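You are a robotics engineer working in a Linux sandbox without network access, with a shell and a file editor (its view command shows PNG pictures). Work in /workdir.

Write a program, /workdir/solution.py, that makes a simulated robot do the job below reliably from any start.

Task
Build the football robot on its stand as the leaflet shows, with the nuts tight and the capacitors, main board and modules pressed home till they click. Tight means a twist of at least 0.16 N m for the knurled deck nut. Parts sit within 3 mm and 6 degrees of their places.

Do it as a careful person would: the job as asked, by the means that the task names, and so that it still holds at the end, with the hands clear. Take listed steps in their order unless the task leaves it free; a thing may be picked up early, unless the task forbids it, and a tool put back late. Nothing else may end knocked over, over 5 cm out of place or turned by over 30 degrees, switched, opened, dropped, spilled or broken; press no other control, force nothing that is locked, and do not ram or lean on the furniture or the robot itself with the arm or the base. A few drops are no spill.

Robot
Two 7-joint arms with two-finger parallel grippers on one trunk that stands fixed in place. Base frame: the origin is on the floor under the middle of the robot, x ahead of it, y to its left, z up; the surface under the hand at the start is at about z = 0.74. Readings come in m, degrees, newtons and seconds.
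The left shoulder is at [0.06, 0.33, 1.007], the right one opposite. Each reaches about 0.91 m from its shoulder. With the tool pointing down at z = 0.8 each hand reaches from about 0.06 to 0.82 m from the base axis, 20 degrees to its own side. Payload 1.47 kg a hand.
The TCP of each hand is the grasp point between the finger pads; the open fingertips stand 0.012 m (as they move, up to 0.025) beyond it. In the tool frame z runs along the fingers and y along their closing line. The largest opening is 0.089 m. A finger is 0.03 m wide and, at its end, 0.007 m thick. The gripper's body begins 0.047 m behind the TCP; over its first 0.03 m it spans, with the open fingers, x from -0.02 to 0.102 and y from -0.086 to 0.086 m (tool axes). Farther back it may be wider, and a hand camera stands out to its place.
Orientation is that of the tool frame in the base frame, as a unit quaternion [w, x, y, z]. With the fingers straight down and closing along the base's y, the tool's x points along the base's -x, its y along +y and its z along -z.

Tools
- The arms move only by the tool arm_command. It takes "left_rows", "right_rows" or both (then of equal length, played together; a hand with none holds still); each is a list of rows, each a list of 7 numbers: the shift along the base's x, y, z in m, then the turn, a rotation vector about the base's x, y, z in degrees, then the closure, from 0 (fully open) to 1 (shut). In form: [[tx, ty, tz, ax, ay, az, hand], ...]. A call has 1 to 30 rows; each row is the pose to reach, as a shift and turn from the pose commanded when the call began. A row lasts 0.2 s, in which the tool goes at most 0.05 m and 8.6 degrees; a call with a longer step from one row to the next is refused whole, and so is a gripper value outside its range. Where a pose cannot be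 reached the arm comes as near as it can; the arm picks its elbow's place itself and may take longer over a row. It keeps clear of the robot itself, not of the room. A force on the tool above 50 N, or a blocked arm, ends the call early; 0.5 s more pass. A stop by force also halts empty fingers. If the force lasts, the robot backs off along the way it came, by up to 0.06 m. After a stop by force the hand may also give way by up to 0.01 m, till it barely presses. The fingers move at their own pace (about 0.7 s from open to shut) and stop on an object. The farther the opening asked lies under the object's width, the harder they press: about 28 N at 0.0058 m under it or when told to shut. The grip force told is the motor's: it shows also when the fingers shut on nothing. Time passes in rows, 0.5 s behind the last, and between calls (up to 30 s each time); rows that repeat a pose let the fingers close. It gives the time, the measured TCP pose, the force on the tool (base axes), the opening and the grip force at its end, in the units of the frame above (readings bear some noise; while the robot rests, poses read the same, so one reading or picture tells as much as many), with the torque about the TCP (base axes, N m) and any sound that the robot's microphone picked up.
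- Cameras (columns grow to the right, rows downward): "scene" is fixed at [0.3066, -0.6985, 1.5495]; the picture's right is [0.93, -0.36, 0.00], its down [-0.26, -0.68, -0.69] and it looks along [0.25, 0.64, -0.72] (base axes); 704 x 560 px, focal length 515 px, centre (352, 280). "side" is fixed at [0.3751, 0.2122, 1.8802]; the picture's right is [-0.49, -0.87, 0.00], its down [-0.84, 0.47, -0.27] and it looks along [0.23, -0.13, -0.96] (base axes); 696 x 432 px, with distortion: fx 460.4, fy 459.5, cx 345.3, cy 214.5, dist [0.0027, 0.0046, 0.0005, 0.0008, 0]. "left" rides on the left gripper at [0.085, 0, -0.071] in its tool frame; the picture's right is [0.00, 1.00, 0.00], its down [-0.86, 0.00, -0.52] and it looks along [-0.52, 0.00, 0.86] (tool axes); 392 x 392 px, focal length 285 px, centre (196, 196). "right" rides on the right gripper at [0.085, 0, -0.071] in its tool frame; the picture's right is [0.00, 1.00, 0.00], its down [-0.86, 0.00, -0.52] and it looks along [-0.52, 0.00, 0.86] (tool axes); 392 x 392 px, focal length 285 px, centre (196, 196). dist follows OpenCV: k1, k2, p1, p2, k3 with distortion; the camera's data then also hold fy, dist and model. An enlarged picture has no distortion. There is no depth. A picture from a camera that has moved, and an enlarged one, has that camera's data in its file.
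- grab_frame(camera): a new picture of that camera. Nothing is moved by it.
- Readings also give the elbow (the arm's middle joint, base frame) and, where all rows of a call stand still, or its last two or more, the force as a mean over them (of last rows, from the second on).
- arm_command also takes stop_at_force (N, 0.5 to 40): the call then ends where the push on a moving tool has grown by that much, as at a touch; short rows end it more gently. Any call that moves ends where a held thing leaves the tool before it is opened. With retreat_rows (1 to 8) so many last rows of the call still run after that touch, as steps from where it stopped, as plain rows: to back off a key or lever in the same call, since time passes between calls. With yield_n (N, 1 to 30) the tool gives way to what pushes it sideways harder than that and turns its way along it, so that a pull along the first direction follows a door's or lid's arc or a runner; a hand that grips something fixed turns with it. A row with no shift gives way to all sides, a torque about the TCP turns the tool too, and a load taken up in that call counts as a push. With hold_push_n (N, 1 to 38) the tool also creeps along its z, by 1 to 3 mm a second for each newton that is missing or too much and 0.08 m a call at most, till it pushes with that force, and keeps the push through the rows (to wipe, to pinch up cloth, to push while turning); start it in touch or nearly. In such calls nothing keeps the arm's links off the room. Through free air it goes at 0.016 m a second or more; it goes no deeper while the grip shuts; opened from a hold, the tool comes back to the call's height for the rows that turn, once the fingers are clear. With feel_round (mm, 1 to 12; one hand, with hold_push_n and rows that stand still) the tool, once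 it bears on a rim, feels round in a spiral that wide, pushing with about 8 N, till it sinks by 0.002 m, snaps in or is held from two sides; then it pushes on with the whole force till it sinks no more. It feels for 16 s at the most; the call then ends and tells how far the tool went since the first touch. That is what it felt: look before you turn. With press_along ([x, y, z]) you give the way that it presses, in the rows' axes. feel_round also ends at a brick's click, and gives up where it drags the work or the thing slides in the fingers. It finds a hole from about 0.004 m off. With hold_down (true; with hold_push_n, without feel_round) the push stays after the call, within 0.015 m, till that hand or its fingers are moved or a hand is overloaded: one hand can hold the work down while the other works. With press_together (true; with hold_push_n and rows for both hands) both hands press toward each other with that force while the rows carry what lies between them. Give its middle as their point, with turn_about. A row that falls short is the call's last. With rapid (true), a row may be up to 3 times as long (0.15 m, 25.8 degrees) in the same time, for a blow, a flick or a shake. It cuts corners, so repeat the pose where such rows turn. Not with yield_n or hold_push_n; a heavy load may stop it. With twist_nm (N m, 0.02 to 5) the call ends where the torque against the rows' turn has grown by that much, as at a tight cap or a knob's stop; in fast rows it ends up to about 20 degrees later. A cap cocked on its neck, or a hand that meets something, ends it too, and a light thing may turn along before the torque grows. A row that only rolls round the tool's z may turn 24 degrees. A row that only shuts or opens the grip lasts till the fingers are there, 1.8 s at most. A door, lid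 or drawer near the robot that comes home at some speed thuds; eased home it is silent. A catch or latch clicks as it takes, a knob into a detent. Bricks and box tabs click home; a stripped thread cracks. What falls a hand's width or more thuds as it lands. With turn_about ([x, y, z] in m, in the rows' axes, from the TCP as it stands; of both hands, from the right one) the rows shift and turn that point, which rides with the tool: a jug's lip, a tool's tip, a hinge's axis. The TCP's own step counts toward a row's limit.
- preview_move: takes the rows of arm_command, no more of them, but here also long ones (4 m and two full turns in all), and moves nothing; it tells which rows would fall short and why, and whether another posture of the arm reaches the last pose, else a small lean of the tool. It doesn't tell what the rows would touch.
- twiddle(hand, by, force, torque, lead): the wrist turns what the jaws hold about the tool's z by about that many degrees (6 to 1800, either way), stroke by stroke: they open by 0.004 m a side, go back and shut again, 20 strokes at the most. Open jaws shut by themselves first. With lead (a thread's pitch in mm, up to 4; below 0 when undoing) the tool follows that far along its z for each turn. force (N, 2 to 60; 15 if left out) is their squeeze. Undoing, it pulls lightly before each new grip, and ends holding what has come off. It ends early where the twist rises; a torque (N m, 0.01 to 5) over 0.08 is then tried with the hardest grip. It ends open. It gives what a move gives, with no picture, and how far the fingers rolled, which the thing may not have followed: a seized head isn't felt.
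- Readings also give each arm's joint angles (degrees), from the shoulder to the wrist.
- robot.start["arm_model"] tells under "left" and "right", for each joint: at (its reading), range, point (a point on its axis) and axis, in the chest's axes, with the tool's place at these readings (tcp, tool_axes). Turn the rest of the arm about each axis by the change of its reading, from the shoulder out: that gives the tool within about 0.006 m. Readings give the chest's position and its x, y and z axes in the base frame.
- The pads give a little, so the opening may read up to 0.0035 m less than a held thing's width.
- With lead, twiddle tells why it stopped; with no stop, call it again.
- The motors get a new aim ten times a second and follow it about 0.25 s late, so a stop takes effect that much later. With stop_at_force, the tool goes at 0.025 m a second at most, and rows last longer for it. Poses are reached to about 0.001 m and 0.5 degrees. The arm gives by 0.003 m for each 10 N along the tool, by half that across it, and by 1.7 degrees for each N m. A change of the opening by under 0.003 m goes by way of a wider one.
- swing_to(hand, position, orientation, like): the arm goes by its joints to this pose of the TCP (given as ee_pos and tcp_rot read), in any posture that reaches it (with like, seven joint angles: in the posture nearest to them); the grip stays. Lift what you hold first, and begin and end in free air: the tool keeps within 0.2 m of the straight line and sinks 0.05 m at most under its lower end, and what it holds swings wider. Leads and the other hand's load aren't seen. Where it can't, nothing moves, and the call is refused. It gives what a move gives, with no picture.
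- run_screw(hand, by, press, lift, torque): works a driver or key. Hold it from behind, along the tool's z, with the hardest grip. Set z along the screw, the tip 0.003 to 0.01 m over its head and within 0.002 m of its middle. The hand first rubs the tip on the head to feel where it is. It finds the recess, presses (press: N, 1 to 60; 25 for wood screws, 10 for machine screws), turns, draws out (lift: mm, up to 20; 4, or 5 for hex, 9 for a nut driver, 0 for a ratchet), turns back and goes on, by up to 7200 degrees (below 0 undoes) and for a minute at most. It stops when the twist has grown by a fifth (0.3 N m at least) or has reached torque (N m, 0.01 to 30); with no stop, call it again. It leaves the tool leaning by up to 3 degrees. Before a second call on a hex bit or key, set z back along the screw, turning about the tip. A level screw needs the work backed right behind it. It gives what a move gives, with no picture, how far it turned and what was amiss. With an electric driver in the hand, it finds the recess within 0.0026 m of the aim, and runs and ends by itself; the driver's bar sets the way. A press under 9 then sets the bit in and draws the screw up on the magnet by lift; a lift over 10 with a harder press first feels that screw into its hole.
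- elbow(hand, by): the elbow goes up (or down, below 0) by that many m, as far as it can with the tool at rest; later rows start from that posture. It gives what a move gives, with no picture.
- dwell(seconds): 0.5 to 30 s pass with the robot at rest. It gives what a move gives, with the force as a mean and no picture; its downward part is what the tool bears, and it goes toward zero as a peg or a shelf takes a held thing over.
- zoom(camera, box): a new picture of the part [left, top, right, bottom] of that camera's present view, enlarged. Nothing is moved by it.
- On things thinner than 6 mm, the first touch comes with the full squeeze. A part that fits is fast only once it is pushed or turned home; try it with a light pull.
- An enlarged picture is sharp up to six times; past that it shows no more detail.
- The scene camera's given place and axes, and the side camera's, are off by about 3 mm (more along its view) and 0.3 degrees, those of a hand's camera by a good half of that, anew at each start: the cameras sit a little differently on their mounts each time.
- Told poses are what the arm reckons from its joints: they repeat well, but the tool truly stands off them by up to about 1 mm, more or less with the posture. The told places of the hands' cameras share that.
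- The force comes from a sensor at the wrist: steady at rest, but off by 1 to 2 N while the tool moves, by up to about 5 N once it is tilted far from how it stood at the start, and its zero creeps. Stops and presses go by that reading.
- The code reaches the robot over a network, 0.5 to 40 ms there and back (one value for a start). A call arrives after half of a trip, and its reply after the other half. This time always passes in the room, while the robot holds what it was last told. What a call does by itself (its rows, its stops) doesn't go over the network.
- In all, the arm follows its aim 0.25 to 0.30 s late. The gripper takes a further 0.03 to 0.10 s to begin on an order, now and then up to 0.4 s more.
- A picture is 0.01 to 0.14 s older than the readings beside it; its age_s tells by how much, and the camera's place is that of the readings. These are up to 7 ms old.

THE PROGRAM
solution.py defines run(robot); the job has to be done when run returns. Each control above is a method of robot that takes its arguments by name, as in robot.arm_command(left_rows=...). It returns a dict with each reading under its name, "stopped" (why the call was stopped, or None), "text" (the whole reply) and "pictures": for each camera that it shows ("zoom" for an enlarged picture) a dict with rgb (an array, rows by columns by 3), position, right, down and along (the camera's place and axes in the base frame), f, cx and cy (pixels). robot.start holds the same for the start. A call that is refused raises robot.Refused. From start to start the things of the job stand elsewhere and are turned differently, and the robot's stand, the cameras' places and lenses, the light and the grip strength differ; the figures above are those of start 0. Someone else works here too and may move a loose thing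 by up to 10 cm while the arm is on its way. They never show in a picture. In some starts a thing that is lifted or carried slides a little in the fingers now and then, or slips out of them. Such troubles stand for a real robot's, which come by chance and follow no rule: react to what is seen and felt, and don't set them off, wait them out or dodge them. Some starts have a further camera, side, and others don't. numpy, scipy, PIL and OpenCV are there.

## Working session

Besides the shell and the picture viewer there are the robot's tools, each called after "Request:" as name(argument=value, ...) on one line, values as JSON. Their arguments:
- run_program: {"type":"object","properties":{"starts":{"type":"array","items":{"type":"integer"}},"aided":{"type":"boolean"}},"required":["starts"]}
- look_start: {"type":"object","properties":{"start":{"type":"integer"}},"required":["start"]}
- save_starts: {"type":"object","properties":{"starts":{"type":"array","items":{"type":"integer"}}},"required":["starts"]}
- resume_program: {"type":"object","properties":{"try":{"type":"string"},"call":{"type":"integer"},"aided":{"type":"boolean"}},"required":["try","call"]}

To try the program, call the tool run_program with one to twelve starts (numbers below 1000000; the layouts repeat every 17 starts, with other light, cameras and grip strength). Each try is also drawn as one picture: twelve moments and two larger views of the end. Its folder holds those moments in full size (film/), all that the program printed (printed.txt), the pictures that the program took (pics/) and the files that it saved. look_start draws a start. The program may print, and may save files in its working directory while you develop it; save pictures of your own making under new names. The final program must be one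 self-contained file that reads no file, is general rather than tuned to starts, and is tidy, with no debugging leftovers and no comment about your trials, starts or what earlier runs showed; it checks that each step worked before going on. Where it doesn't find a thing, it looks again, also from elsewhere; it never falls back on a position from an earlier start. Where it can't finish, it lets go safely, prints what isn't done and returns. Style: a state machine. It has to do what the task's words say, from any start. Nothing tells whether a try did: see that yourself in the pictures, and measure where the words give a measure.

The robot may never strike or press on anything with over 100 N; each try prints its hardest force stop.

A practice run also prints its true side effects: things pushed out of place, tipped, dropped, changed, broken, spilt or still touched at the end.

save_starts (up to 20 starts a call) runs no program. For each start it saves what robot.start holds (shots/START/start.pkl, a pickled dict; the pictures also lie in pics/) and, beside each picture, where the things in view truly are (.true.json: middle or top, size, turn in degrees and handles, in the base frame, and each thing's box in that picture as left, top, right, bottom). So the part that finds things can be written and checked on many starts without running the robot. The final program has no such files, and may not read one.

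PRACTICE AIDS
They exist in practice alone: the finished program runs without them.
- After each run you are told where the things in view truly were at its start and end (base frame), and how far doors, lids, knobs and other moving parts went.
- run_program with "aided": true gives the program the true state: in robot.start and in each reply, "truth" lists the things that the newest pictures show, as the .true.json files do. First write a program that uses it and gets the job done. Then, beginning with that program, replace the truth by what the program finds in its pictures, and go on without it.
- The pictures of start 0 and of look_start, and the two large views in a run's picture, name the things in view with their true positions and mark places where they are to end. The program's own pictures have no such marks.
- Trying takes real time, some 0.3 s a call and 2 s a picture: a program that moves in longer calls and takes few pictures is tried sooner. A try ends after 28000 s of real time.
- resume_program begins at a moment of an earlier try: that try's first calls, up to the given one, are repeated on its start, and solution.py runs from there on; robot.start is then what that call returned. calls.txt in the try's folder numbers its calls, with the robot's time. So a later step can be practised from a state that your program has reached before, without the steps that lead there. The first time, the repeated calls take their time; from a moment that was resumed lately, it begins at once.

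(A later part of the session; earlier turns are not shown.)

```bash
cd /workdir && cat src/30_vision.py
```

```text
# ---------------------------------------------------------------- pictures and edge fitting

class Picture:
    """A hand camera's picture; its pose is the told one, corrected by what is known of the mount."""

    def __init__(self, data, mount, blockers=()):
        self.rgb, self.mount, self.blockers = data["rgb"], mount, list(blockers)
        self.f, self.centre = data["f"], np.array([data["cx"], data["cy"]]) - 0.5
        axes = Rotation.from_matrix(np.array([data["right"], data["down"], data["along"]]).T)
        self.told = pose(np.array(data["position"]) * 1000, axes.as_matrix())

    @property
    def pose(self):
        return self.told @ self.mount.error

    def smooth(self):
        return cv2.GaussianBlur(self.rgb.astype(np.float32), (0, 0), 0.8)

    def hues(self):
        return hue_maps(self.rgb, self.smooth, table_colour(self.rgb, self.shows_table((330, 880, -600, 600))))

    def shows_table(self, area):
        """Which pixels look toward this area (x0, x1, y0, y1) of the table."""
        rays, eye = self.rays(np.indices(self.rgb.shape[1::-1]).T), self.pose[:3, 3]
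        x, y, _ = (eye + rays * (TABLE - eye[2]) / np.minimum(rays[..., 2:], -1e-3)).transpose(2, 0, 1)
        return (x > area[0]) & (x < area[1]) & (y > area[2]) & (y < area[3])

    def cover(self, bodies, paint=None):
        """Which pixels these placed shapes take up, or their solids of one paint."""
        mask = np.zeros(self.rgb.shape[:2], np.uint8)
        for shape, T in bodies:
            for solid in (s for s in shape.solids if paint in (None, s.paint)):
                pixels, depth = self.project(apply(T, solid.corners()))
                if depth.min() > 5:
                    cv2.fillConvexPoly(mask, cv2.convexHull(np.clip(pixels, -1e4, 1e4).round().astype(np.int32)), 1)
        return cv2.dilate(mask, np.ones((7, 7), np.uint8)) > 0

    def project(self, points):
        """Pixels and depths of points in the base frame."""
        local = apply(inv(self.pose), points)
        depth = np.maximum(local[..., 2], 1.0)
        return self.centre + self.f * local[..., :2] / depth[..., None], depth

    def shows(self, pixels, margin=2):
        return ((pixels > margin) & (pixels < np.array(self.rgb.shape[1::-1]) - 1 - margin)).all(-1)

    def may_show(self, shape, T):
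        centre, depth = self.project(apply(T, shape.middle))
        return depth < shape.radius or self.shows(centre, -1.3 * shape.radius * self.f / depth)

    def shows_whole(self, shape, T):
        pixels = self.project(apply(T, shape.corners))[0]
        return self.shows(pixels).mean() > 0.7

    def rays(self, pixels):
        flat = (np.asarray(pixels, float) - self.centre) / self.f
        return unit(np.concatenate([flat, np.ones_like(flat[..., :1])], -1)) @ self.pose[:3, :3].T


class Mount:
    """How a hand camera sits off its told place."""

    def __init__(self):
        self.error = np.eye(4)


def first_hit(bodies, eye, rays):
    """Distance, paint and solid (of the first body only, else -1) where rays meet placed shapes."""
    far, paint, solid = np.full(len(rays), np.inf), np.full(len(rays), -1), np.full(len(rays), -1)
    for k, (shape, T) in enumerate(bodies):
        to_middle = apply(T, shape.middle) - eye
        near = np.flatnonzero(np.linalg.norm(np.cross(rays, to_middle), axis=1) < shape.radius)
        if len(near):
            hit, which = shape.cast(apply(inv(T), eye), rays[near] @ T[:3, :3])
            closer = hit < far[near] - 0.01
            near, which = near[closer], which[closer]
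            far[near], paint[near], solid[near] = hit[closer], shape.paints[which], -1 if k else which
    return far, paint, solid


class Outline:
    """The edges of a placed shape that one picture should show, and the contrast across them."""

    def __init__(self, picture, shape, T, others=()):
        self.picture, self.shape = picture, shape
        rows, owner = shape.edges
        self.index = np.flatnonzero(picture.shows(picture.project(apply(T, rows[:, :3]))[0], 4))
        points, out, facing = self.locate(T)
        self.index, points, out = self.index[facing > 0], points[facing > 0], out[facing > 0]
        facing, eye = facing[facing > 0], picture.pose[:3, 3]
        bodies = [(shape, T), *others, *picture.blockers]
        far = np.linalg.norm(points - eye, axis=1)
        _, inner, solid = first_hit(bodies, eye, unit(points - 0.35 * out - eye))
        behind, outer, _ = first_hit(bodies, eye, unit(points + 0.5 * out - eye))
        keep = (solid == owner[self.index]) & (behind > far - 1.5) & (outer != PAINT_NAMES.index("finger"))
        keep &= (inner != outer) | (facing == 2) | (behind > far + 3)
        self.index, inner, outer = self.index[keep], inner[keep], outer[keep]
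        contrast = PAINT_RGB[outer] - PAINT_RGB[inner]
        self.signed = np.linalg.norm(contrast, axis=1) > 45
        self.signed &= ~(SHINY[inner] & ~VIVID[outer]) & ~(SHINY[outer] & ~VIVID[inner])
        self.contrast = unit(contrast)
        self.weight = np.where(inner == outer, 0.3, np.where(self.signed, 1.0, 0.6))

    def locate(self, T):
        """Edge points, outward directions across the view, and how many of their two faces show."""
        rows = self.shape.edges[0][self.index]
        centre, tangent, n1, n2 = rows[:, :3], rows[:, 3:6], rows[:, 6:9], rows[:, 9:12]
        view = unit(apply(inv(T), self.picture.pose[:3, 3]) - centre)
        out = np.cross(tangent, view)
        sideways = np.linalg.norm(out, axis=1) > 0.25
        out = unit(out) * np.where(np.sum(out * (n1 + n2), 1) < 0, -1, 1)[:, None]
        facing = (np.sum(n1 * view, 1) > 0.03).astype(int) + (np.sum(n2 * view, 1) > 0.03) + ~n1.any(1)
        points = centre + rows[:, 12:] * np.where(facing[:, None] == 2, unit(n1 + n2), out)
        return apply(T, points), out @ T[:3, :3].T, facing * sideways

    def profiles(self, T, reach):
        """Edge points, their directions, offsets along those, and the edge strength (0 to 1) at each."""
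        points, out, _ = self.locate(T)
        pixels, depth = self.picture.project(points)
        across = self.picture.project(points + out)[0] - pixels
        self.grain = np.median(depth) / self.picture.f
        grain = max(self.grain, reach / 22)
        count = int(np.ceil(max(reach, 2.5 * grain) / grain * 1.5))
        offsets = np.arange(-count - 2, count + 3) * grain / 1.5
        along = unit(across[:, ::-1] * [1, -1]) * 0.3 * self.shape.step * np.linalg.norm(across, axis=1)[:, None]
        lines = pixels[:, None] + offsets[:, None] * across[:, None]
        colours = sum(cv2.remap(self.picture.smooth, (lines + k * along[:, None]).astype(np.float32), None,
                                cv2.INTER_LINEAR, borderMode=cv2.BORDER_REPLICATE) for k in (-1, 0, 1)) / 3
        change = colours[:, 3:-1] - colours[:, 1:-3] + 0.5 * (colours[:, 4:] - colours[:, :-4])
        strength = np.where(self.signed[:, None], np.maximum(np.sum(change * self.contrast[:, None], 2), 0),
                            np.linalg.norm(change, axis=2))
        strength = np.maximum(strength - 6, 0)
        return points, out, offsets[2:-2], strength / (strength + 25)

    def match(self, T, reach):
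        """Edge points, their directions, how far off the picture's edges lie, and a weight for each."""
        points, out, offsets, strength = self.profiles(T, reach)
        left, mid, right = strength[:, :-2], strength[:, 1:-1], strength[:, 2:]
        worth = mid * ((mid > left) & (mid >= right)) / (1 + (1.5 * offsets[1:-1] / offsets[-1]) ** 2)
        pick = np.arange(len(points)), worth.argmax(1)
        fine = 0.5 * (left - right)[pick] / np.minimum((left - 2 * mid + right)[pick], -1e-6)
        found = offsets[1:-1][pick[1]] + np.clip(fine, -0.5, 0.5) * (offsets[1] - offsets[0])
        return points, out, found, self.weight * mid[pick] * (worth[pick] > 0)


def outlines(pictures, shape, T, others):
    found = [Outline(picture, shape, T, others) for picture in pictures if picture.may_show(shape, T)]
    return [o for o in found if len(o.index) >= 4]


def levers(points, out, T):
    """How each edge point moves along its direction under a nudge of T."""
    return np.c_[out, np.radians(np.cross(points - T[:3, 3], out))]


def best_step(tables, prior, sigma, rng):
    """The nudge that lays most edge points on edges, sought at random over the spread sigma."""
    step, width = np.zeros(6), np.array(sigma, float)
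    total = sum(weight.sum() for *_, weight in tables)
    for count in (1500, 400, 300):
        steps = step + np.r_[[np.zeros(6)], rng.normal(size=(count, 6)) * width]
        worth = -0.004 * total * np.sum(((steps + prior) / sigma) ** 2, 1)
        for lever, offsets, strength, weight in tables:
            column = ((steps @ lever.T - offsets[0]) / (offsets[1] - offsets[0])).round().astype(int)
            worth += strength[np.arange(len(lever)), np.clip(column, 0, len(offsets) - 1)] @ weight
        step, width = steps[worth.argmax()], width * 0.35
    return step


def refine(shape, T, pictures, sigma, others=(), axes=np.eye(4), capture=True):
    """Fit a placed shape to the edges in pictures.

    sigma: how far T may be off, as three shifts and three turns about the shape's middle in the given axes.
    Returns the pose and the share of its edges that the pictures bear out.
    """
    sigma, rng = np.array(sigma, float), np.random.default_rng(0)
    start = pivot = pose(apply(T, shape.middle), axes[:3, :3])
    to_shape, into_axes = inv(pivot) @ T, np.kron(np.eye(2), axes[:3, :3])
    wide = np.clip(2 * max(sigma[:3].max(), np.radians(sigma[3:].max()) * shape.radius * 0.7), 1.5, 7)
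    seen = outlines(pictures, shape, T, others)
    if seen and capture:
        tables = []
        for outline in seen:
            points, out, offsets, strength = outline.profiles(T, wide)
            strength = ndimage.gaussian_filter1d(strength, max(wide / 12 / (offsets[1] - offsets[0]), 0.3))
            strength[:, [0, -1]] = 0
            few = slice(None, None, 1 + len(points) // 400)
            tables.append((levers(points, out, pivot)[few] @ into_axes, offsets, strength[few], outline.weight[few]))
        pivot = nudge(pivot, into_axes @ best_step(tables, 0, sigma, rng))
    for turn_number, reach in enumerate((wide / 3, wide / 4, wide / 6, 0.8, 0.7, 0.7)):
        reach, T = max(reach, 0.7), pivot @ to_shape
        if turn_number in (0, 3):
            seen = outlines(pictures, shape, T, others)
        normal, pull = np.diag(sigma ** -2), -(offset(pivot, start) @ into_axes) / sigma ** 2
        for outline in seen:
            points, out, found, weight = outline.match(T, reach)
            weight = weight * (1 + (found / max(0.35 * reach, outline.grain)) ** 2) ** -2 / (0.4 + outline.grain) ** 2
            lever = levers(points, out, pivot) @ into_axes
            normal, pull = normal + lever.T @ (lever * weight[:, None]), pull + lever.T @ (weight * found)
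        pivot = nudge(pivot, into_axes @ np.linalg.solve(normal, pull))
    return pivot @ to_shape, support(seen, pivot @ to_shape)


def support(seen, T):
    """The share of outlines that lies on edges of the pictures."""
    borne = expected = 0.0
    for outline in seen:
        _, _, found, weight = outline.match(T, 0.7)
        borne += weight @ (np.abs(found) < 0.3 + outline.grain)
        expected += outline.weight.sum()
    return borne / (expected + 3)


def calibrate(mount, pictures, shape, T):
    """Fit a camera's mount, and the pose of a level thing that it has seen from several sides."""
    sigma, start = np.array([1.7, 1.7, 1.7, 0.17, 0.17, 0.17, 5, 5, 0.4, 0.1, 0.1, 2]), T
    for reach in (4, 3, 2, 1.5, 1, 1, 0.7, 0.7):
        normal, pull = np.diag(sigma ** -2), -np.r_[offset(mount.error, np.eye(4)), offset(T, start)] / sigma ** 2
        for outline in outlines(pictures, shape, T, ()):
            points, out, found, weight = outline.match(T, reach)
            weight = 0.2 * weight * (1 + (found / max(0.35 * reach, outline.grain)) ** 2) ** -2
            camera = outline.picture.pose
            lever = np.c_[-levers(points, out, camera) @ np.kron(np.eye(2), camera[:3, :3]), levers(points, out, T)]
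            normal, pull = normal + lever.T @ (lever * weight[:, None]), pull + lever.T @ (weight * found)
        step = np.linalg.solve(normal, pull)
        mount.error, T = mount.error @ nudge(np.eye(4), step[:6]), nudge(T, step[6:])
    return T


# ---------------------------------------------------------------- search by colour

def sphere_points(count):
    z = spread(-1, 1, 2 / count)
    a = np.arange(len(z)) * np.pi * (3 - np.sqrt(5))
    return np.c_[np.sqrt(1 - z * z) * np.cos(a), np.sqrt(1 - z * z) * np.sin(a), z]


VIEW_DIRECTIONS = sphere_points(150)
SIDES_UP = np.array([T[:3, :3] for T in (np.eye(4), turn(Y, -90), turn(X, 180), turn(Y, 90), turn(X, 90), turn(X, -90))])


@functools.lru_cache(None)
def looks(shape):
    """Blurred hue patterns of a shape from every direction: per level of detail the blur, points and hues."""
    size, pitch, distance = 60, shape.radius / 25, 20 * shape.radius
    pixels, levels = np.indices((size, size)).T, {4: [], 2: []}
    for direction in VIEW_DIRECTIONS:
        eye, (right, down, along) = shape.middle + distance * direction, swing(Z, -direction)[:3, :3].T
        camera = Picture(dict(rgb=pixels, f=distance / pitch, cx=size / 2, cy=size / 2, position=eye / 1000,
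                              right=right, down=down, along=along), Mount())
        rays = camera.rays(pixels)
        far, paint, _ = first_hit([(shape, np.eye(4))], eye, rays.reshape(-1, 3))
        hit = np.isfinite(far).reshape(size, size)
        outside, nearest = ndimage.distance_transform_edt(~hit, return_indices=True)
        points = eye + rays * np.minimum(far, 2 * distance).reshape(size, size)[tuple(nearest)][..., None]
        hues = PAINT_HUES[paint].reshape(size, size, -1)
        outline = Outline(camera, shape, np.eye(4))
        u, v = camera.project(outline.locate(np.eye(4))[0])[0].round().astype(int).T
        np.add.at(hues[..., EDGE], (v, u), 0.65 * outline.weight * shape.step / pitch)
        for stride, rows in levels.items():
            keep = np.zeros_like(hit)
            keep[stride // 2::stride, stride // 2::stride] = True
            keep &= outside <= 1.5 * stride
            blurred = np.dstack([blur_hue(hues[..., hue], hue, 0.6 * stride) for hue in HUES])
            rows.append(np.c_[points[keep], blurred[keep], keep[keep]])
    padded = {stride: np.array([np.pad(r, ((0, max(map(len, rows)) - len(r)), (0, 0))) for r in rows], np.float32)
              for stride, rows in levels.items()}
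    return [(0.6 * stride * pitch, rows) for stride, rows in padded.items()]


class Evidence:
    """The hue maps of some pictures and what each is worth, less what is already accounted for."""

    def __init__(self, pictures, known=()):
        self.pictures = list(pictures)
        self.hues = [p.hues * ~p.cover(p.blockers)[..., None] for p in pictures]
        self.worth = [np.ones_like(p.hues) * ~p.cover(p.blockers)[..., None] for p in pictures]
        self.account_for(known)

    def discount(self, k, mask, hues):
        for hue in hues:
            self.hues[k][rows, columns, hue] = 0
            self.worth[k][rows, columns, hue] = np.minimum(self.worth[k][rows, columns, hue], 0.3)

    def account_for(self, bodies):
        self.blurred = {}
        for k, picture in enumerate(self.pictures):
            near = [(shape, T) for shape, T in bodies if picture.may_show(shape, T)]
            for paint in {solid.paint for shape, _ in near for solid in shape.solids}:
                cover, (_, hues, spill) = picture.cover(near, paint), PAINTS[paint]
                self.discount(k, cover, {*hues, *spill, GREY})
                self.discount(k, cover & ~ndimage.binary_erosion(cover, iterations=7) if paint == "wood" else cover, [EDGE])

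    def keep_to(self, area):
        """Discount what lies beside this area (x0, x1, y0, y1) of the table."""
        self.blurred = {}
        for k, picture in enumerate(self.pictures):
            self.discount(k, ~picture.shows_table(area), HUES[:EDGE])

    def read(self, k, pixels, blur, hues):
        """These hues and their worth at pixels of one picture, blurred by that many pixels."""
        key = k, int(round(2 * np.log2(max(blur, 0.7)))), *hues
        if key not in self.blurred:
            blur = 2 ** (key[1] / 2)
            shrink, layers = max(1, int(blur / 1.5)), []
            for maps, hue in itertools.product((self.hues, self.worth), hues):
                small = cv2.resize(maps[k][..., hue], None, fx=1 / shrink, fy=1 / shrink, interpolation=cv2.INTER_AREA)
                edges = maps is self.hues and hue == EDGE
                layers.append(np.pad(blur_hue(small * shrink if edges else small, edges * EDGE, blur / shrink), 1))
            self.blurred[key] = shrink, np.dstack(layers)
        shrink, small = self.blurred[key]
        cells = np.clip((pixels + 0.5) / shrink + 1, 0, np.array(small.shape[1::-1]) - 1).astype(np.int32)
        return np.split(small[cells[..., 1], cells[..., 0]], 2, -1)

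    def peaks(self, shape, area, heights, count):
        """Places within area (x0, x1, y0, y1) where the shape's hues stand out."""
        shares = looks(shape)[1][1][..., 3:-1].sum((0, 1)) * np.where(np.array(HUES) == EDGE, 0.6, 1)
        hues = np.flatnonzero(shares > 0.25 * shares.max())
        shares = shares[hues] / shares[hues].sum()
        size = min(shape.radius, 90)
        step = np.clip(size / 4, 4, 12)
        grid = np.stack(np.meshgrid(np.arange(*area[:2], step), np.arange(*area[2:], step), heights, indexing="ij"), -1)
        total, weight = np.zeros((2, *grid.shape[:3]))
        for k, picture in enumerate(self.pictures):
            pixels, depth = picture.project(grid)
            shown = picture.shows(pixels)
            if shown.any():
                seen, worth = self.read(k, pixels[shown], 0.35 * size * picture.f / np.median(depth[shown]), hues)
                total[shown] += np.exp(0.5 * np.log(seen + 1e-3) @ shares)
                weight[shown] += worth @ shares
        score = total / (weight + 0.7) - 0.0007 * (grid[..., 2] - heights[0])
        flat = score.max(2) + 1e-7 * grid[..., 0, :2] @ (1, 0.37)
        tops = np.argwhere((flat == ndimage.maximum_filter(flat, 2 * int(0.6 * size / step) + 1)) & (flat > 0.08))
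        tops = sorted(map(tuple, tops), key=lambda cell: -flat[cell])[:count]
        return [grid[cell][score[cell].argmax()] for cell in tops]

    def rate(self, shape, places, turns, level):
        """For many poses (middle, rotation): how much hue each explains, and how alike model and pictures are."""
        blur, rows = looks(shape)[level]
        used = np.flatnonzero(rows[..., 3:-1].any((0, 1)))
        rows = rows[..., [0, 1, 2, *(3 + used), -1]]
        cross, own, other = np.zeros((3, len(places)))
        for k, picture in enumerate(self.pictures):
            centre, depth = picture.project(np.median(places, 0))
            if not picture.shows(centre, -0.7 * shape.radius * picture.f / depth):
                continue
            eye = picture.pose
            view = rows[(np.einsum("hij,hi->hj", turns, eye[:3, 3] - places) @ VIEW_DIRECTIONS.T).argmax(1)]
            into = (eye[:3, :3].T @ turns).astype(np.float32)
            local = (view[..., :3] - shape.middle.astype(np.float32)) @ into.transpose(0, 2, 1)
            local += apply(inv(eye), places)[:, None].astype(np.float32)
            pixels = local[..., :2] * (picture.f / np.maximum(local[..., 2:], 1)) + picture.centre.astype(np.float32)
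            seen, worth = self.read(k, pixels, blur * picture.f / depth, used)
            model = view[..., 3:-1]
            cross += np.einsum("hnc,hnc->h", model, seen)
            own += np.einsum("hnc,hnc->h", model * model, worth)
            other += np.einsum("hnc,hnc->h", seen * view[..., -1:], seen)
        return 2 * cross - own, 2 * cross / (own + other + 0.5)

    def likeness(self, shape, T):
        return self.rate(shape, apply(T, shape.middle)[None], T[None, :3, :3], 1)[1][0]

    def search(self, kind, place, width, ground, rng, rounds=6):
        """The likeliest distinct poses of a kind of thing near a place on the ground, with the likeness of each."""
        shape, wobble, spin = kind.shape, kind.wobble, 0.0
        count = (260 if rounds > 1 else 100) * kind.sides * (3 if wobble else 1)
        side = np.arange(count) % kind.sides
        yaws = rng.uniform(*kind.yaws, (count, 1))
        turns = Rotation.from_euler("z", yaws, degrees=True).as_matrix() @ SIDES_UP[side]
        places = np.tile(np.array(place, float), (count, 1))
        resting = rng.random(count) < (0.6 if wobble else 1)
        for level, keep in ((0, 40), (0, 24), (0, 16), (1, 12), (1, 9), (1, 7))[:rounds]:
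            leans = rng.normal(size=(len(places), 3)) * [wobble, wobble, spin]
            turns = Rotation.from_rotvec(leans, degrees=True).as_matrix() @ turns
            places = places + rng.normal(size=places.shape) * width
            floor = ground - (turns[:, 2] @ (shape.corners - shape.middle).T).min(1) if kind.loose else shape.middle[2] + kind.level
            places[:, 2] = np.where(resting, floor, np.maximum(places[:, 2], floor))
            gain, likeness = self.rate(shape, places, turns, level)
            worth = gain + likeness * np.abs(gain).max() * 0.7
            worth -= 0.04 * np.abs(worth).max() * ~resting
            axes = turns[..., 2] if shape.round else turns.reshape(-1, 9) / np.sqrt(3)
            upright, chosen, twins = np.where(side == 0, worth, -np.inf).argmax(), [], np.zeros(len(places))
            while len(chosen) < keep and np.isfinite(worth.max()):
                chosen.append(worth.argmax())
                twins += axes @ axes[chosen[-1]] > 0.92
                worth[chosen[-1]] = worth[twins >= (1 if level else 3)] = -np.inf
            chosen += [upright] * (upright not in chosen)
            found = [(pose(places[k], turns[k]) @ shift(*-shape.middle), likeness[k]) for k in chosen]
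            if likeness[chosen].max() < 0.25 + 0.1 * level:
                return []
            again = np.repeat(chosen, 40 if level else 20)
            places, turns, resting, side = places[again], turns[again], resting[again], side[again]
            width, wobble, spin = width * 0.6, wobble * 0.65, spin * 0.6 if spin else 10.0
        return found
```

```bash
cd /workdir && cat src/35_finding.py src/40_hands.py
```

```text
# ---------------------------------------------------------------- finding the things on the table

@dataclasses.dataclass(frozen=True, eq=False)
class Kind:
    """What a kind of thing looks like and how it may lie."""
    name: str
    shape: Shape
    count: int = 1
    sides: int = 1          # how many of SIDES_UP it may rest on
    wobble: float = 0.0     # degrees that it may lean beyond that
    twins: tuple = ()       # moves about its middle that leave it looking much the same
    yaws: tuple = (0, 360)
    loose: bool = True
    level: float = TABLE    # the height of a fixed thing's origin


HALF_TURN = (turn(Z, 180),)
FACING_US = (-115, -65)
KINDS = {kind.name: kind for kind in (
    Kind("chassis", CHASSIS_ON_STAND, yaws=FACING_US, loose=False, level=TABLE + CHASSIS_TOP),
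    Kind("leaflet", LEAFLET, twins=(shift(82), shift(-82)), yaws=FACING_US, loose=False),
    Kind("rail", RAIL, loose=False),
    Kind("rack", RACK, twins=HALF_TURN, loose=False),
    Kind("board", BOARD, sides=3, twins=HALF_TURN),
    Kind("dribbler", DRIBBLER, sides=6),
    Kind("solenoid", SOLENOID, sides=4, twins=HALF_TURN),
    Kind("deck", DECK),
    Kind("sleeve", SLEEVE, 3, sides=2),
    Kind("gyro", GYRO, sides=6),
    Kind("radio", RADIO, sides=6, twins=(turn(Z, 90),)),
    Kind("battery", BATTERY, sides=6, twins=HALF_TURN),
    Kind("drive", DRIVE, 4, sides=6, wobble=15),
    Kind("capacitor", CAPACITOR, 2, sides=3),
    Kind("nut", NUT, 3, sides=3))}
SURE, LIKELY, DOUBTFUL = 1.36, 1.2, 0.95


@dataclasses.dataclass(eq=False)
class Thing:
    kind: Kind
    pose: np.ndarray
    borne: float = 0.0      # the share of its edges that pictures bore out
    merit: float = 0.0      # that, and how well its colours matched
    seated: bool = False

    @property
    def body(self):
        return self.kind.shape, self.pose

    @property
    def middle(self):
        return apply(self.pose, self.kind.shape.middle)


def gap(shape, T, others, sparse=1):
    """About the least distance between a placed shape and the others; below zero where they overlap."""
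    least = 50.0
    for other, S in others:
        between = inv(T) @ S
        if np.linalg.norm(apply(between, other.middle) - shape.middle) < shape.radius + other.radius + least:
            points = apply(between, other.cloud[::sparse])
            points = points[((points > shape.corners.min(0) - least) & (points < shape.corners.max(0) + least)).all(1)]
            least = min(least, shape.distance(points).min(initial=least))
    return least


def around(point, reach):
    return point[0] - reach, point[0] + reach, point[1] - reach, point[1] + reach


class Scene:
    """What is known of the things on the table."""

    def __init__(self):
        self.things, self.rng = [], np.random.default_rng(0)

    def all(self, name):
        return [thing for thing in self.things if thing.kind.name == name]

    def bodies(self, but=None):
        return [thing.body for thing in self.things if thing is not but]

    def missing(self, kind):
        return kind.count - len(self.all(kind.name))

    @property
    def table(self):
        """The table's top as x0, x1, y0, y1; the stand is screwed to its middle."""
        x, y = self.all("chassis")[0].pose[:2, 3]
        return x - 240, x + 400, y - 645, y + 645

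    def level(self, but=None):
        """A height over all that stands on the table, the leaflet aside."""
        tops = [apply(thing.pose, thing.kind.shape.corners)[:, 2].max() for thing in self.things
                if thing is not but and thing.kind.name != "leaflet"]
        return max(tops + [TABLE + 110])

    def ground(self, point):
        """The height of what is known to lie under a point."""
        firm = [thing.body for thing in self.things if thing.seated or not thing.kind.loose]
        far, _, _ = first_hit(firm, np.r_[point[:2], TABLE + 150], -Z[None])
        return TABLE + max(150 - far[0], 0)

    def fit(self, kind, poses, evidence, width):
        """The best fit to the edges in the pictures, from poses that may be off by about that width."""
        lean, rise = (1 + kind.wobble / 2, width / (2 if kind.wobble else 5)) if kind.loose else (0.1, 0.3)
        sigma, middle = (width, width, rise, lean, lean, 5), pose(kind.shape.middle)

        def best(starts):
            fits = [Thing(kind, *refine(kind.shape, T, evidence.pictures, sigma, self.bodies())) for T in starts]
            return max((self.rated(thing, evidence) for thing in fits), key=lambda thing: thing.merit)

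        thing = best(poses)
        twin = best([thing.pose @ middle @ move @ inv(middle) for move in kind.twins]) if kind.twins else thing
        return max(thing, twin, key=lambda thing: thing.merit)

    @staticmethod
    def rated(thing, evidence):
        usual = thing.pose[2, 2] > 0.9 or thing.kind.wobble > 0
        thing.merit = thing.borne + evidence.likeness(*thing.body) + 0.1 * usual
        return thing

    def candidates(self, kind, evidence, area):
        """The best fit of a kind of thing at each of the likeliest places within an area."""
        shape, count, found = kind.shape, self.missing(kind), []
        width = np.clip(shape.radius / 4, 6, 50)
        heights = TABLE + max(shape.middle[2], 10) * np.array([0.6, 1, 1.4]) if kind.loose else kind.level + shape.middle[2:]

        def search(place, rounds):
            return evidence.search(kind, place, width, TABLE if kind.wobble else self.ground(place), self.rng, rounds)

        places = evidence.peaks(shape, area, heights, 10 + 2 * count)
        rough = [max((likeness for _, likeness in search(place, 1)), default=0) for place in places]
        searches = [search(places[k], 6) for k in np.argsort(rough)[::-1][:count + 2] if rough[k]]
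        for guesses in sorted(filter(None, searches), key=lambda guesses: -guesses[0][1]):
            best = guesses[0][1]
            if best < 0.55 or sum(thing.merit > best + 0.5 for thing in found) >= count:
                break
            poses = [T for T, likeness in guesses if likeness > 0.8 * best][:6 if kind.wobble else 2]
            poses += [T for T, _ in guesses[len(poses):] if T[2, 2] > 0.9 and kind.sides > 1][:1]
            fit = self.fit(kind, poses, evidence, min(width / 3, 8))
            found = [thing for thing in found if not self.same(thing, fit) or thing.merit > fit.merit]
            found += [fit] * (not any(self.same(thing, fit) for thing in found))
        return found

    @staticmethod
    def same(one, other):
        return np.linalg.norm(one.middle - other.middle) < 0.6 * min(one.kind.shape.radius, other.kind.shape.radius)

    def accept(self, pool, least, evidence):
        """Take on the candidates of at least that merit which are still wanted and lie in no other thing."""
        for thing in sorted(pool, key=lambda thing: -thing.merit):
            if thing.merit >= least and self.missing(thing.kind) and not any(self.same(thing, t) for t in self.things):
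                if self.rated(thing, evidence).merit >= least and gap(*thing.body, self.bodies(), 3) > -6:
                    self.things.append(thing)
                    evidence.account_for([thing.body])

    def find_fixtures(self, pictures):
        evidence = Evidence(pictures, self.bodies())
        for kind in (kind for kind in KINDS.values() if not kind.loose and self.missing(kind)):
            if kind.name == "chassis":
                area = (400, 800, -300, 300)
            elif self.all("chassis"):
                evidence.keep_to(self.table if kind.name != "leaflet" else (self.table[0], 3000, -1000, 1000))
                area = self.table if kind.name != "leaflet" else (self.table[0] + 400, self.table[1] + 50, -300, 300)
            else:
                return
            self.accept(self.candidates(kind, evidence, area), DOUBTFUL, evidence)

    def take_in(self, pictures, area=None):
        """Check the loose things that these pictures show, and look for missing ones within an area."""
        area = area or self.table
        shown = [thing for thing in self.things if thing.kind.loose and not thing.seated
                 and sum(p.shows_whole(*thing.body) for p in pictures) >= min(2, len(pictures))]
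        self.things = [thing for thing in self.things if thing not in shown]
        evidence = Evidence(pictures, self.bodies())
        evidence.keep_to(self.table)
        pool = [self.fit(thing.kind, [thing.pose], evidence, 2.5) for thing in shown]
        self.accept([thing for thing in pool if not thing.kind.wobble], SURE, evidence)
        searched = {}
        for least in (SURE, LIKELY, DOUBTFUL):
            for kind in KINDS.values():
                if not kind.loose or not self.missing(kind) or searched.get(kind) == len(self.things):
                    continue
                searched[kind] = len(self.things)
                pool += self.candidates(kind, evidence, area)
                self.accept(pool, SURE, evidence)
            self.accept(pool, least, evidence)
# ---------------------------------------------------------------- the arms

DOWN = turn(Y, 180)
ARM_SPAN, WRIST_LENGTH, WRIST_OFFSET = 630.0, 246.8, 76.0
WINDING = 150.0


class Trouble(Exception):
    """A step did not work out."""


def tool_pose(at, yaw, pitch=0.0):
    """At yaw 0 the camera is on the robot's side; pitch swings the fingers toward the camera's side."""
    return pose(at) @ turn(Z, yaw) @ turn(Y, pitch) @ DOWN


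def lean_of(T):
    return rotvec(swing(-Z, T[:3, 2]))


class Hand:
    """One arm with its gripper and camera."""

    def __init__(self, robot, name):
        self.robot, self.name, self.side = robot, name, 1 if name == "left" else -1
        model = robot.start["arm_model"][name]
        self.shoulder = 1000 * (np.array(robot.start["chest position"])
                                + np.array(model["point"][0]) @ np.array(robot.start["chest axes"]))
        self.rest = tool_pose((300, 480 * self.side, 1080), 150 * self.side)
        self.mount, self.closure, self.heard = Mount(), 0.0, []
        self.read(robot.start)
        self.aim = self.pose

    def read(self, reply):
        def value(key):
            return np.array(reply[f"{self.name}_{key}"], float)

        w, *xyz = value("tcp_rot")
        self.pose = pose(1000 * value("ee_pos"), Rotation.from_quat([*xyz, w]).as_matrix())
        self.opening, self.joints = 1000 * float(value("opening")), value("joint angles")
        self.force = value("mean force" if f"{self.name}_mean force" in reply else "wrist_force")
        self.elbow, self.torque = 1000 * value("elbow"), value("wrist_torque")
        self.stopped, self.text = reply["stopped"], reply["text"]
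        self.heard += [line for line in self.text.splitlines() if line.startswith("heard")]

    # -- what the arm can reach

    def winding(self, T):
        """About the angle of the last joint at this pose."""
        yaw = heading((inv(turn(lean_of(T))) @ T @ DOWN)[:3, 0])
        return (yaw - heading(T[:3, 3] - self.shoulder) - 172 * self.side + 180) % 360 - 180

    def stretch(self, T):
        """From 0 for an easy place and lean to above 1 for one that is out of reach."""
        flange = T[:3, 3] - WRIST_LENGTH * T[:3, 2] - self.shoulder
        along = flange @ T[:3, 2]
        span = np.hypot(along, np.linalg.norm(flange - along * T[:3, 2]) - WRIST_OFFSET)
        inward = -angle(T[:3, 2], -Z) * np.cos(np.radians(heading(T[:3, 2]) - heading(flange)))
        return max((span - 430) / (ARM_SPAN - 430), (270 - span) / 100, inward / 45, 0)

    def strain(self, T):
        """The stretch, or likewise how near the wrist is to the end of its turn."""
        return max(self.stretch(T), (abs(self.winding(T)) - 90) / (WINDING - 90))

    def leaned(self, T, degrees, pivot):
        """The pose turned about a point so that the fingers point farther away from the shoulder."""
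        return pose(pivot) @ turn(unit(np.cross(pivot - self.shoulder, Z)), degrees) @ pose(-pivot) @ T

    def eased(self, T):
        """The pose with just so much lean that it is in easy reach."""
        return min((self.leaned(T, degrees, T[:3, 3]) for degrees in range(0, 46, 2)), key=lambda S: max(self.stretch(S), 0.9))

    def route(self, goals, length=42.0, degrees=7.5):
        """Poses from here through the goals in steps of that size, the wrist turning the way that is free."""
        poses, here = [], self.pose
        wound = self.winding(here)
        wound += 360 * round((self.side * self.joints[6] - wound) / 360)
        for goal in goals:
            wound_goal = self.winding(goal)
            if apart(goal, here)[1] < 20 and abs(wound_goal - wound) > 270:
                wound_goal += 360 * np.sign(wound - wound_goal)
            ends = np.array([[*T[:3, 3], *lean_of(T), w] for T, w in ((here, wound), (goal, wound_goal))])
            knots = np.linspace(ends[0], ends[1], 41)
            yaws = np.unwrap([k[6] + heading(k[:3] - self.shoulder) + 172 * self.side for k in knots], period=360)
            knots[:, 6] = yaws
            steps = np.diff(knots, axis=0)
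            cost = np.maximum(np.linalg.norm(steps[:, :3], axis=1) / length,
                              (np.linalg.norm(steps[:, 3:6], axis=1) + np.abs(steps[:, 6])) / degrees)
            cost = np.r_[0, np.cumsum(cost + 1e-9)]
            count = int(cost[-1] + 0.999)
            for at in np.r_[(np.arange(count) + 0.5) / count if count > 1 else [], 1] * cost[-1]:
                k = np.array([np.interp(at, cost, column) for column in knots.T])
                poses.append(pose(k[:3]) @ turn(k[3:6]) @ turn(Z, k[6]) @ DOWN)
            poses[-1], here, wound = goal, goal, wound_goal
        return poses

    def rows(self, poses, start):
        steps = [offset(T, start) for T in poses]
        return {f"{self.name}_rows": [[*map(float, s[:3] / 1000), *map(float, s[3:]), self.closure] for s in steps]}

    def can_follow(self, goals):
        poses = self.route(goals, 400, 60)
        try:
            reply = self.robot.preview_move(**self.rows(poses[:30], self.pose))
        except self.robot.Refused:
            return True
        return "fall short" not in reply["text"]

    # -- moving

    def play(self, poses, **options):
        """Run through poses; true if nothing stopped the hand."""
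        start = self.pose if max(apart(self.aim, self.pose)) < 2 else self.aim
        for k in range(0, len(poses), 30):
            self.read(self.robot.arm_command(**self.rows(poses[k:k + 30], start), **options))
            start = poses[k:k + 30][-1]
            self.aim = self.pose if self.stopped or "commanded pose" in self.text or "hold_push_n" in options else start
            if self.stopped:
                return False
        return True

    def go(self, *goals, pace=1.0):
        """Move through free air."""
        self.play(self.route(goals, 42 * pace, 7.5 * pace) + [goals[-1]])
        distance, degrees = apart(self.pose, goals[-1])
        if distance > 5 or degrees > 3:
            raise Trouble(f"the {self.name} hand fell short by {distance:.0f} mm and {degrees:.0f} degrees")

    def feel_to(self, *goals, force, stride=5.0):
        """Move slowly till the push grows by that force; true if the hand arrived without."""
        return self.play(self.route(goals, stride, 3), stop_at_force=force)

    def settle(self, goal, within=0.3):
        for _ in range(4):
            distance, degrees = apart(self.pose, goal)
            if distance < within and degrees < within:
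                break
            self.play(self.route([goal], 10, 4) + [goal])

    def open_to(self, opening):
        self.closure = float(np.clip(1 - opening / FULL_OPENING, 0, 1))
        self.play([self.pose])

    def raise_elbow(self):
        """Bring the elbow back up where it has wandered to one side."""
        line = apply(self.pose, -WRIST_LENGTH * Z) - self.shoulder
        if angle(np.cross(line, self.elbow - self.shoulder), np.cross(line, Z)) > 30:
            with contextlib.suppress(self.robot.Refused):
                self.read(self.robot.elbow(hand=self.name, by=0.2))
                self.aim = self.pose

    def twiddle(self, degrees, torque):
        """Screw on what lies between the fingers; returns how far they turned it."""
        reply = self.robot.twiddle(hand=self.name, by=degrees, lead=1.0, torque=torque)
        self.read(reply)
        self.aim, self.closure = self.pose, 1 - self.opening / FULL_OPENING
        return reply["fingers rolled"]

    # -- seeing

    def picture(self, box=None):
        if box is None:
            data = self.robot.grab_frame(camera=self.name)["pictures"][self.name]
        else:
            data = self.robot.zoom(camera=self.name, box=[int(round(edge)) for edge in box])["pictures"]["zoom"]
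        picture = Picture(data, self.mount)
        picture.tool = pose(self.pose[:3, 3], (picture.told @ inv(HAND_CAMERA))[:3, :3])
        picture.told = picture.tool @ HAND_CAMERA
        picture.blockers = [(fingers(round(self.opening)), picture.tool), (PALM_FRONT, picture.tool)]
        return picture

    def close_up(self, points, margin=12.0):
        """An enlarged picture of these points."""
        local = apply(inv(self.pose @ HAND_CAMERA), points)
        pixels = CAMERA_SIZE / 2 + CAMERA_FOCUS * local[:, :2] / np.maximum(local[:, 2:], 20)
        lo, hi = np.clip([pixels.min(0), pixels.max(0)], 0, CAMERA_SIZE)
        half = np.clip((hi - lo).max() / 2 + margin * CAMERA_FOCUS / np.median(local[:, 2]), 40, CAMERA_SIZE / 2)
        middle = np.clip((lo + hi) / 2, half, CAMERA_SIZE - half).round()
        return self.picture([*(middle - int(half)), *(middle + int(half))])


def viewing(point, yaw, pitch, distance, above_axis=10.0):
    """The tool pose from which the camera sees a point that far off, so many degrees away from the fingers."""
    camera = tool_pose((0, 0, 0), yaw, pitch) @ HAND_CAMERA
    sight = camera[:3, :3] @ turn(X, above_axis)[:3, 2]
    return tool_pose(point - distance * sight - camera[:3, 3], yaw, pitch)
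```

```bash
cd /workdir && cat src/50_planning.py
```

```text
# ---------------------------------------------------------------- the leaflet's steps and the grips for them

@dataclasses.dataclass(frozen=True, eq=False)
class Step:
    name: str
    host: str               # the part that it is fitted to
    seat: np.ndarray        # in the host's frame
    entry: float            # how high over its seat the part begins to engage
    rise: float             # how high over its seat it is free of all the rest
    ways: int = 1           # in how many turned ways it fits
    finish: str = "rest"    # or "click", or "screw"


DECK_TOP = DECK_LEVEL + DECK_THICK
STEPS = [Step("solenoid", "chassis", shift(0, -17), 7, 85), Step("dribbler", "chassis", shift(0, -60), 8, 85, 2),
         *[Step("drive", "chassis", T, 8, 85) for T in WHEELS],
         *[Step("capacitor", "chassis", shift(x, 2), 8, 85, 24, "click") for x in (34, -34)],
         *[Step("sleeve", "chassis", shift(*post), POST_HEIGHT, 85, 24) for post in POSTS],
         Step("deck", "chassis", shift(z=DECK_LEVEL), 15, 30),
         *[Step("nut", "chassis", shift(*post, DECK_TOP), 12.5, 28, 24, "screw") for post in POSTS],
         Step("board", "deck", shift(0, -28, DECK_THICK), 10.5, 28, 1, "click"),
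         Step("gyro", "board", shift(33, 0, 13.9), 5.6, 30, 2, "click"),
         Step("radio", "board", shift(-33, 0, 13.9), 5.6, 30, 2, "click"),
         Step("battery", "deck", shift(0, 68.5, -DECK_LEVEL), DECK_TOP, 85)]


@dataclasses.dataclass(frozen=True, eq=False)
class Grip:
    tool: np.ndarray        # the tool's pose in the part's frame
    width: float
    pitch: float
    final: bool             # whether the part can be fitted from it


def grips(centre, width, bite, yaws, final=(0,), pitches=range(-108, 109, 12)):
    """Grips round a point of a part; the fingertips reach beyond that point by the bite."""
    return [Grip(tool_pose(centre, yaw, pitch) @ shift(z=bite - tip_depth(width)), width, pitch, pitch in final)
            for yaw in yaws for pitch in pitches]


ALONG_X, ALONG_Y, ALL_ROUND = (90, 270), (0, 180), range(0, 360, 15)
SLIGHT = (-12, 0, 12)
GRIPS = {
    "solenoid": grips((0, 0, 15), 26, 5, ALONG_X)
    + [Grip(shift(z=15) @ turn(Y, a) @ tool_pose((0, 0, 0), yaw) @ shift(z=6 - tip_depth(26)), 26, a, False)
       for a in range(-180, 180, 15) for yaw in ALONG_X if a],
    "dribbler": grips((0, 0, 48), 16, 9, ALONG_Y, SLIGHT) + grips((0, 0, 44), 76, 5, ALONG_X, ()),
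    "drive": grips((10.3, 0, 38), 36.4, 10, ALONG_X, SLIGHT) + grips((24.1, 0, 21.2), 56.6, 7, ALONG_Y, ()),
    "capacitor": grips((0, 0, 45), 22, 4, ALL_ROUND, (0,), (0,)) + grips((0, 0, 34), 22, 5, ALL_ROUND, ()),
    "sleeve": grips((0, 0, 50), 12.9, 8, ALL_ROUND, SLIGHT, SLIGHT) + grips((0, 0, 46), 12.9, 4, ALL_ROUND, ()),
    "deck": grips((0, -27.85, 8), 13.9, 4.3, ALONG_Y, (0,), (0,)) + grips((0, -27.85, 9.5), 13.9, 1.5, ALONG_Y, (), (-15, 15)),
    "nut": grips((0, 0, 9), 22.6, 5, ALL_ROUND, (0,), (0,)) + grips((0, 0, 9), 22.6, 2, ALL_ROUND, ()),
    "board": grips((0, 0, 23), 22.1, 5, ALONG_X + ALONG_Y, (0,), (0,)) + grips((0, 0, 25), 22.1, 2, ALONG_Y, (), (-24, -12, 12, 24)),
    "gyro": grips((0, 0, 10), 22.8, 5, ALONG_X + ALONG_Y, (0,), (0,)) + grips((0, 0, 10), 22.8, 2, ALONG_X + ALONG_Y, ()),
    "radio": grips((0, 0, 10), 25.8, 5, ALONG_Y, (0,), (0,)) + grips((0, 0, 10), 19.8, 5, ALONG_X, (0,), (0,))
    + grips((0, 0, 10), 25.8, 2, ALONG_Y, ()) + grips((0, 0, 10), 19.8, 2, ALONG_X, ()),
    "battery": grips((0, 0, 84), 18.4, 10, ALONG_Y, SLIGHT, SLIGHT) + grips((0, 0, 62), 18.4, 6, ALONG_Y, ())
    + grips((0, 0, 86), 34.8, 8, ALONG_X, range(-36, 37, 12), range(-36, 37, 12)) + grips((0, 0, 62), 34.8, 3, ALONG_X, ()),
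}
STANDING = {"drive": turn(Y, -13)}
HOVER, LIFT = 70.0, 45.0


def lowest(shape, T):
    return apply(T, shape.corners)[:, 2].min()


def hand_gap(tool, opening, others):
    """About how near the fingers and the palm come to other things or to the table."""
    return min(min(gap(shape, tool, others), lowest(shape, tool) - TABLE + 0.7) for shape in (fingers(round(opening)), PALM))


@dataclasses.dataclass
class Plan:
    hand: Hand
    grip: Grip
    opening: float          # of the fingers on their way to the part
    goal: np.ndarray        # the part's pose when it is let go
    final: bool


class Planner:
    """Finds a grip that takes a part to its seat, or else to a place where it can be gripped anew."""

    def __init__(self, scene, hands, thing, step, shunned):
        self.scene, self.hands, self.thing, self.step, self.shunned = scene, hands, thing, step, shunned
        self.shape, self.grips, self.others = thing.kind.shape, GRIPS[step.name], scene.bodies(thing)
        self.rooms = {}

    def room(self, tool, width, part, play):
        """The best opening for coming to a part or leaving it, and the room that the hand then has."""
        key = (tool.round(1) + 0).tobytes(), width, play
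        if key not in self.rooms:
            best = width, min(hand_gap(tool, width, self.others), gap(PALM, tool, [(self.shape, part)]))
            options = []
            for opening in (min(width + extra, FULL_OPENING) for extra in play if best[1] > 0.8):
                room = min(hand_gap(tool @ shift(z=-back), opening, self.others) for back in (0, 20, 45, 80))
                options.append((min(room, best[1] + 2, 0.5 * (opening - width) + 3 * (len(play) == 1)), opening))
                if room > 0.5 * (opening - width):
                    break
            self.rooms[key] = max(options)[::-1] if options else best
        return self.rooms[key]

    @staticmethod
    def effort(hand, part, grip, rise=LIFT):
        """How hard it is to reach a grip, and to lift the part from there; inf if that cannot be done."""
        tool = part @ grip.tool
        if angle(tool[:3, 2], -Z) > 66:
            return np.inf
        strain = max(hand.strain(tool), hand.stretch(shift(z=rise) @ tool), hand.stretch(tool @ shift(z=-HOVER)))
        return strain ** 3 + (angle(tool[:3, 2], -Z) / 50) ** 2 if strain < 1 else np.inf

    def cramp(self, part, grip, play=(16, 10, 6)):
        room = self.room(part @ grip.tool, grip.width, part, play)[1]
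        return 1.5 * max(1 - room / 5, 0) ** 2 if room > 0.8 else np.inf

    def picks(self, part, grips):
        """The ways of taking up a part that can be used: their cost, hand and grip."""
        grips = [grip for grip in grips if abs((part @ grip.tool)[2, 1]) < 0.42]
        ways = [(self.effort(hand, part, grip) + abs((part @ grip.tool)[2, 1]), hand, grip)
                for hand in self.hands for grip in grips]
        ways = [(cost + self.cramp(part, grip), hand, grip) for cost, hand, grip in ways if cost < np.inf]
        return sorted((way for way in ways if way[0] < np.inf), key=lambda way: way[0])

    def fittings(self):
        """For each hand and final grip, the cost of the best way to hold the part at its seat, and that seat."""
        seat, table, efforts = self.scene.all(self.step.host)[0].pose @ self.step.seat, {}, {}
        for hand, grip in itertools.product(self.hands, (grip for grip in self.grips if grip.final)):
            ways = []
            for part in (seat @ turn(Z, 360 * k / self.step.ways) for k in range(self.step.ways)):
                key = hand, ((part @ grip.tool).round(1) + 0).tobytes()
                if key not in efforts:
                    cost = self.effort(hand, part, grip, self.step.rise) + abs(grip.pitch) / 25
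                    efforts[key] = cost + self.cramp(part, grip, (5,)) if cost < np.inf else cost
                ways.append((efforts[key], part))
            if min(cost for cost, _ in ways) < np.inf:
                table[hand, grip] = min(ways, key=lambda way: way[0])
        return table

    def to_seat(self, part):
        """Cost, hand and grip of the ways that take a part straight to its seat."""
        ways = [(cost + self.fittings[hand, grip][0], hand, grip)
                for cost, hand, grip in self.picks(part, {grip: 0 for _, grip in self.fittings})
                if (hand, grip) in self.fittings]
        return sorted(ways, key=lambda way: way[0])

    def free_places(self):
        """Some places on the table with room round them, near the stand if possible."""
        x0, _, _, _ = self.scene.table
        stand, here = self.scene.all("chassis")[0].pose[:3, 3], self.thing.middle
        grid = np.array([[x, y, TABLE + 8] for x in np.arange(x0 + 30 + self.shape.radius, 720, 25)
                         for y in np.arange(-500, 501, 25)])
        room = np.min([np.maximum(cKDTree(apply(T, shape.cloud)[:, :2]).query(grid[:, :2])[0], 0)
                       for shape, T in self.others], 0) - self.shape.radius
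        cost = (np.maximum(70 - room, 0) / 35) ** 2 + np.abs(grid[:, 0] - 500) / 300 \
            + np.abs(grid[:, 1] - stand[1]) / 700 + np.linalg.norm(grid - here, axis=1) / 1200
        places = []
        for k in np.argsort(cost):
            if room[k] > 12 and len(places) < 7 and all(np.linalg.norm(grid[k] - place) > 110 for _, place in places):
                places.append((cost[k], grid[k]))
        return places

    def by_way_of(self, part, attitude, onward):
        """Plans that put a part down in this attitude, such that there is a way onward from there."""
        picks = self.picks(part, self.grips)
        level = [way for way in picks if angle((attitude @ way[2].tool)[:3, 2], -Z) < 66
                 and abs((attitude @ way[2].tool)[2, 1]) < 0.3]
        ways = []
        for (cost, place), yaw in itertools.product(self.free_places(), range(0, 360, 20)):
            goal = turn(Z, yaw) @ attitude
            goal = shift(*(place - apply(goal, self.shape.middle))[:2], TABLE - lowest(self.shape, goal)) @ goal
            ways += [(cost + pick + self.effort(hand, goal, grip), hand, grip, goal) for pick, hand, grip in level[:10]]
        checked, after = [], {}
        for cost, hand, grip, goal in sorted(ways, key=lambda way: way[0]):
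            if cost == np.inf or (len(checked) >= 6 and cost > checked[0][0]) or len(after) > 25:
                break
            cost += self.cramp(goal, grip, (10,))
            if cost < np.inf and goal.tobytes() not in after:
                after[goal.tobytes()] = min((way[0] for way in onward(goal)), default=np.inf)
            if cost < np.inf and after[goal.tobytes()] < np.inf:
                checked = sorted(checked + [(cost + 0.5 * after[goal.tobytes()], hand, grip, goal)], key=lambda way: way[0])
        return checked

    def plans(self):
        """The plans for the part, best first."""
        part, standing = self.thing.pose, STANDING.get(self.step.name, np.eye(4))

        def plan(hand, grip, goal, final):
            return Plan(hand, grip, self.room(part @ grip.tool, grip.width, part, (16, 10, 6))[0], goal, final)

        def to_stand(goal):
            return self.picks(goal, [grip for grip in self.grips if angle((standing @ grip.tool)[:3, 2], -Z) < 55])

        for _, hand, grip in self.to_seat(part)[:4]:
            yield plan(hand, grip, self.fittings[hand, grip][1], True)
        for _, hand, grip, goal in self.by_way_of(part, standing, self.to_seat)[:4]:
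            yield plan(hand, grip, goal, False)
        for _, hand, grip, goal in self.by_way_of(part, pose(rot=part[:3, :3]), to_stand)[:4]:
            yield plan(hand, grip, goal, False)
```

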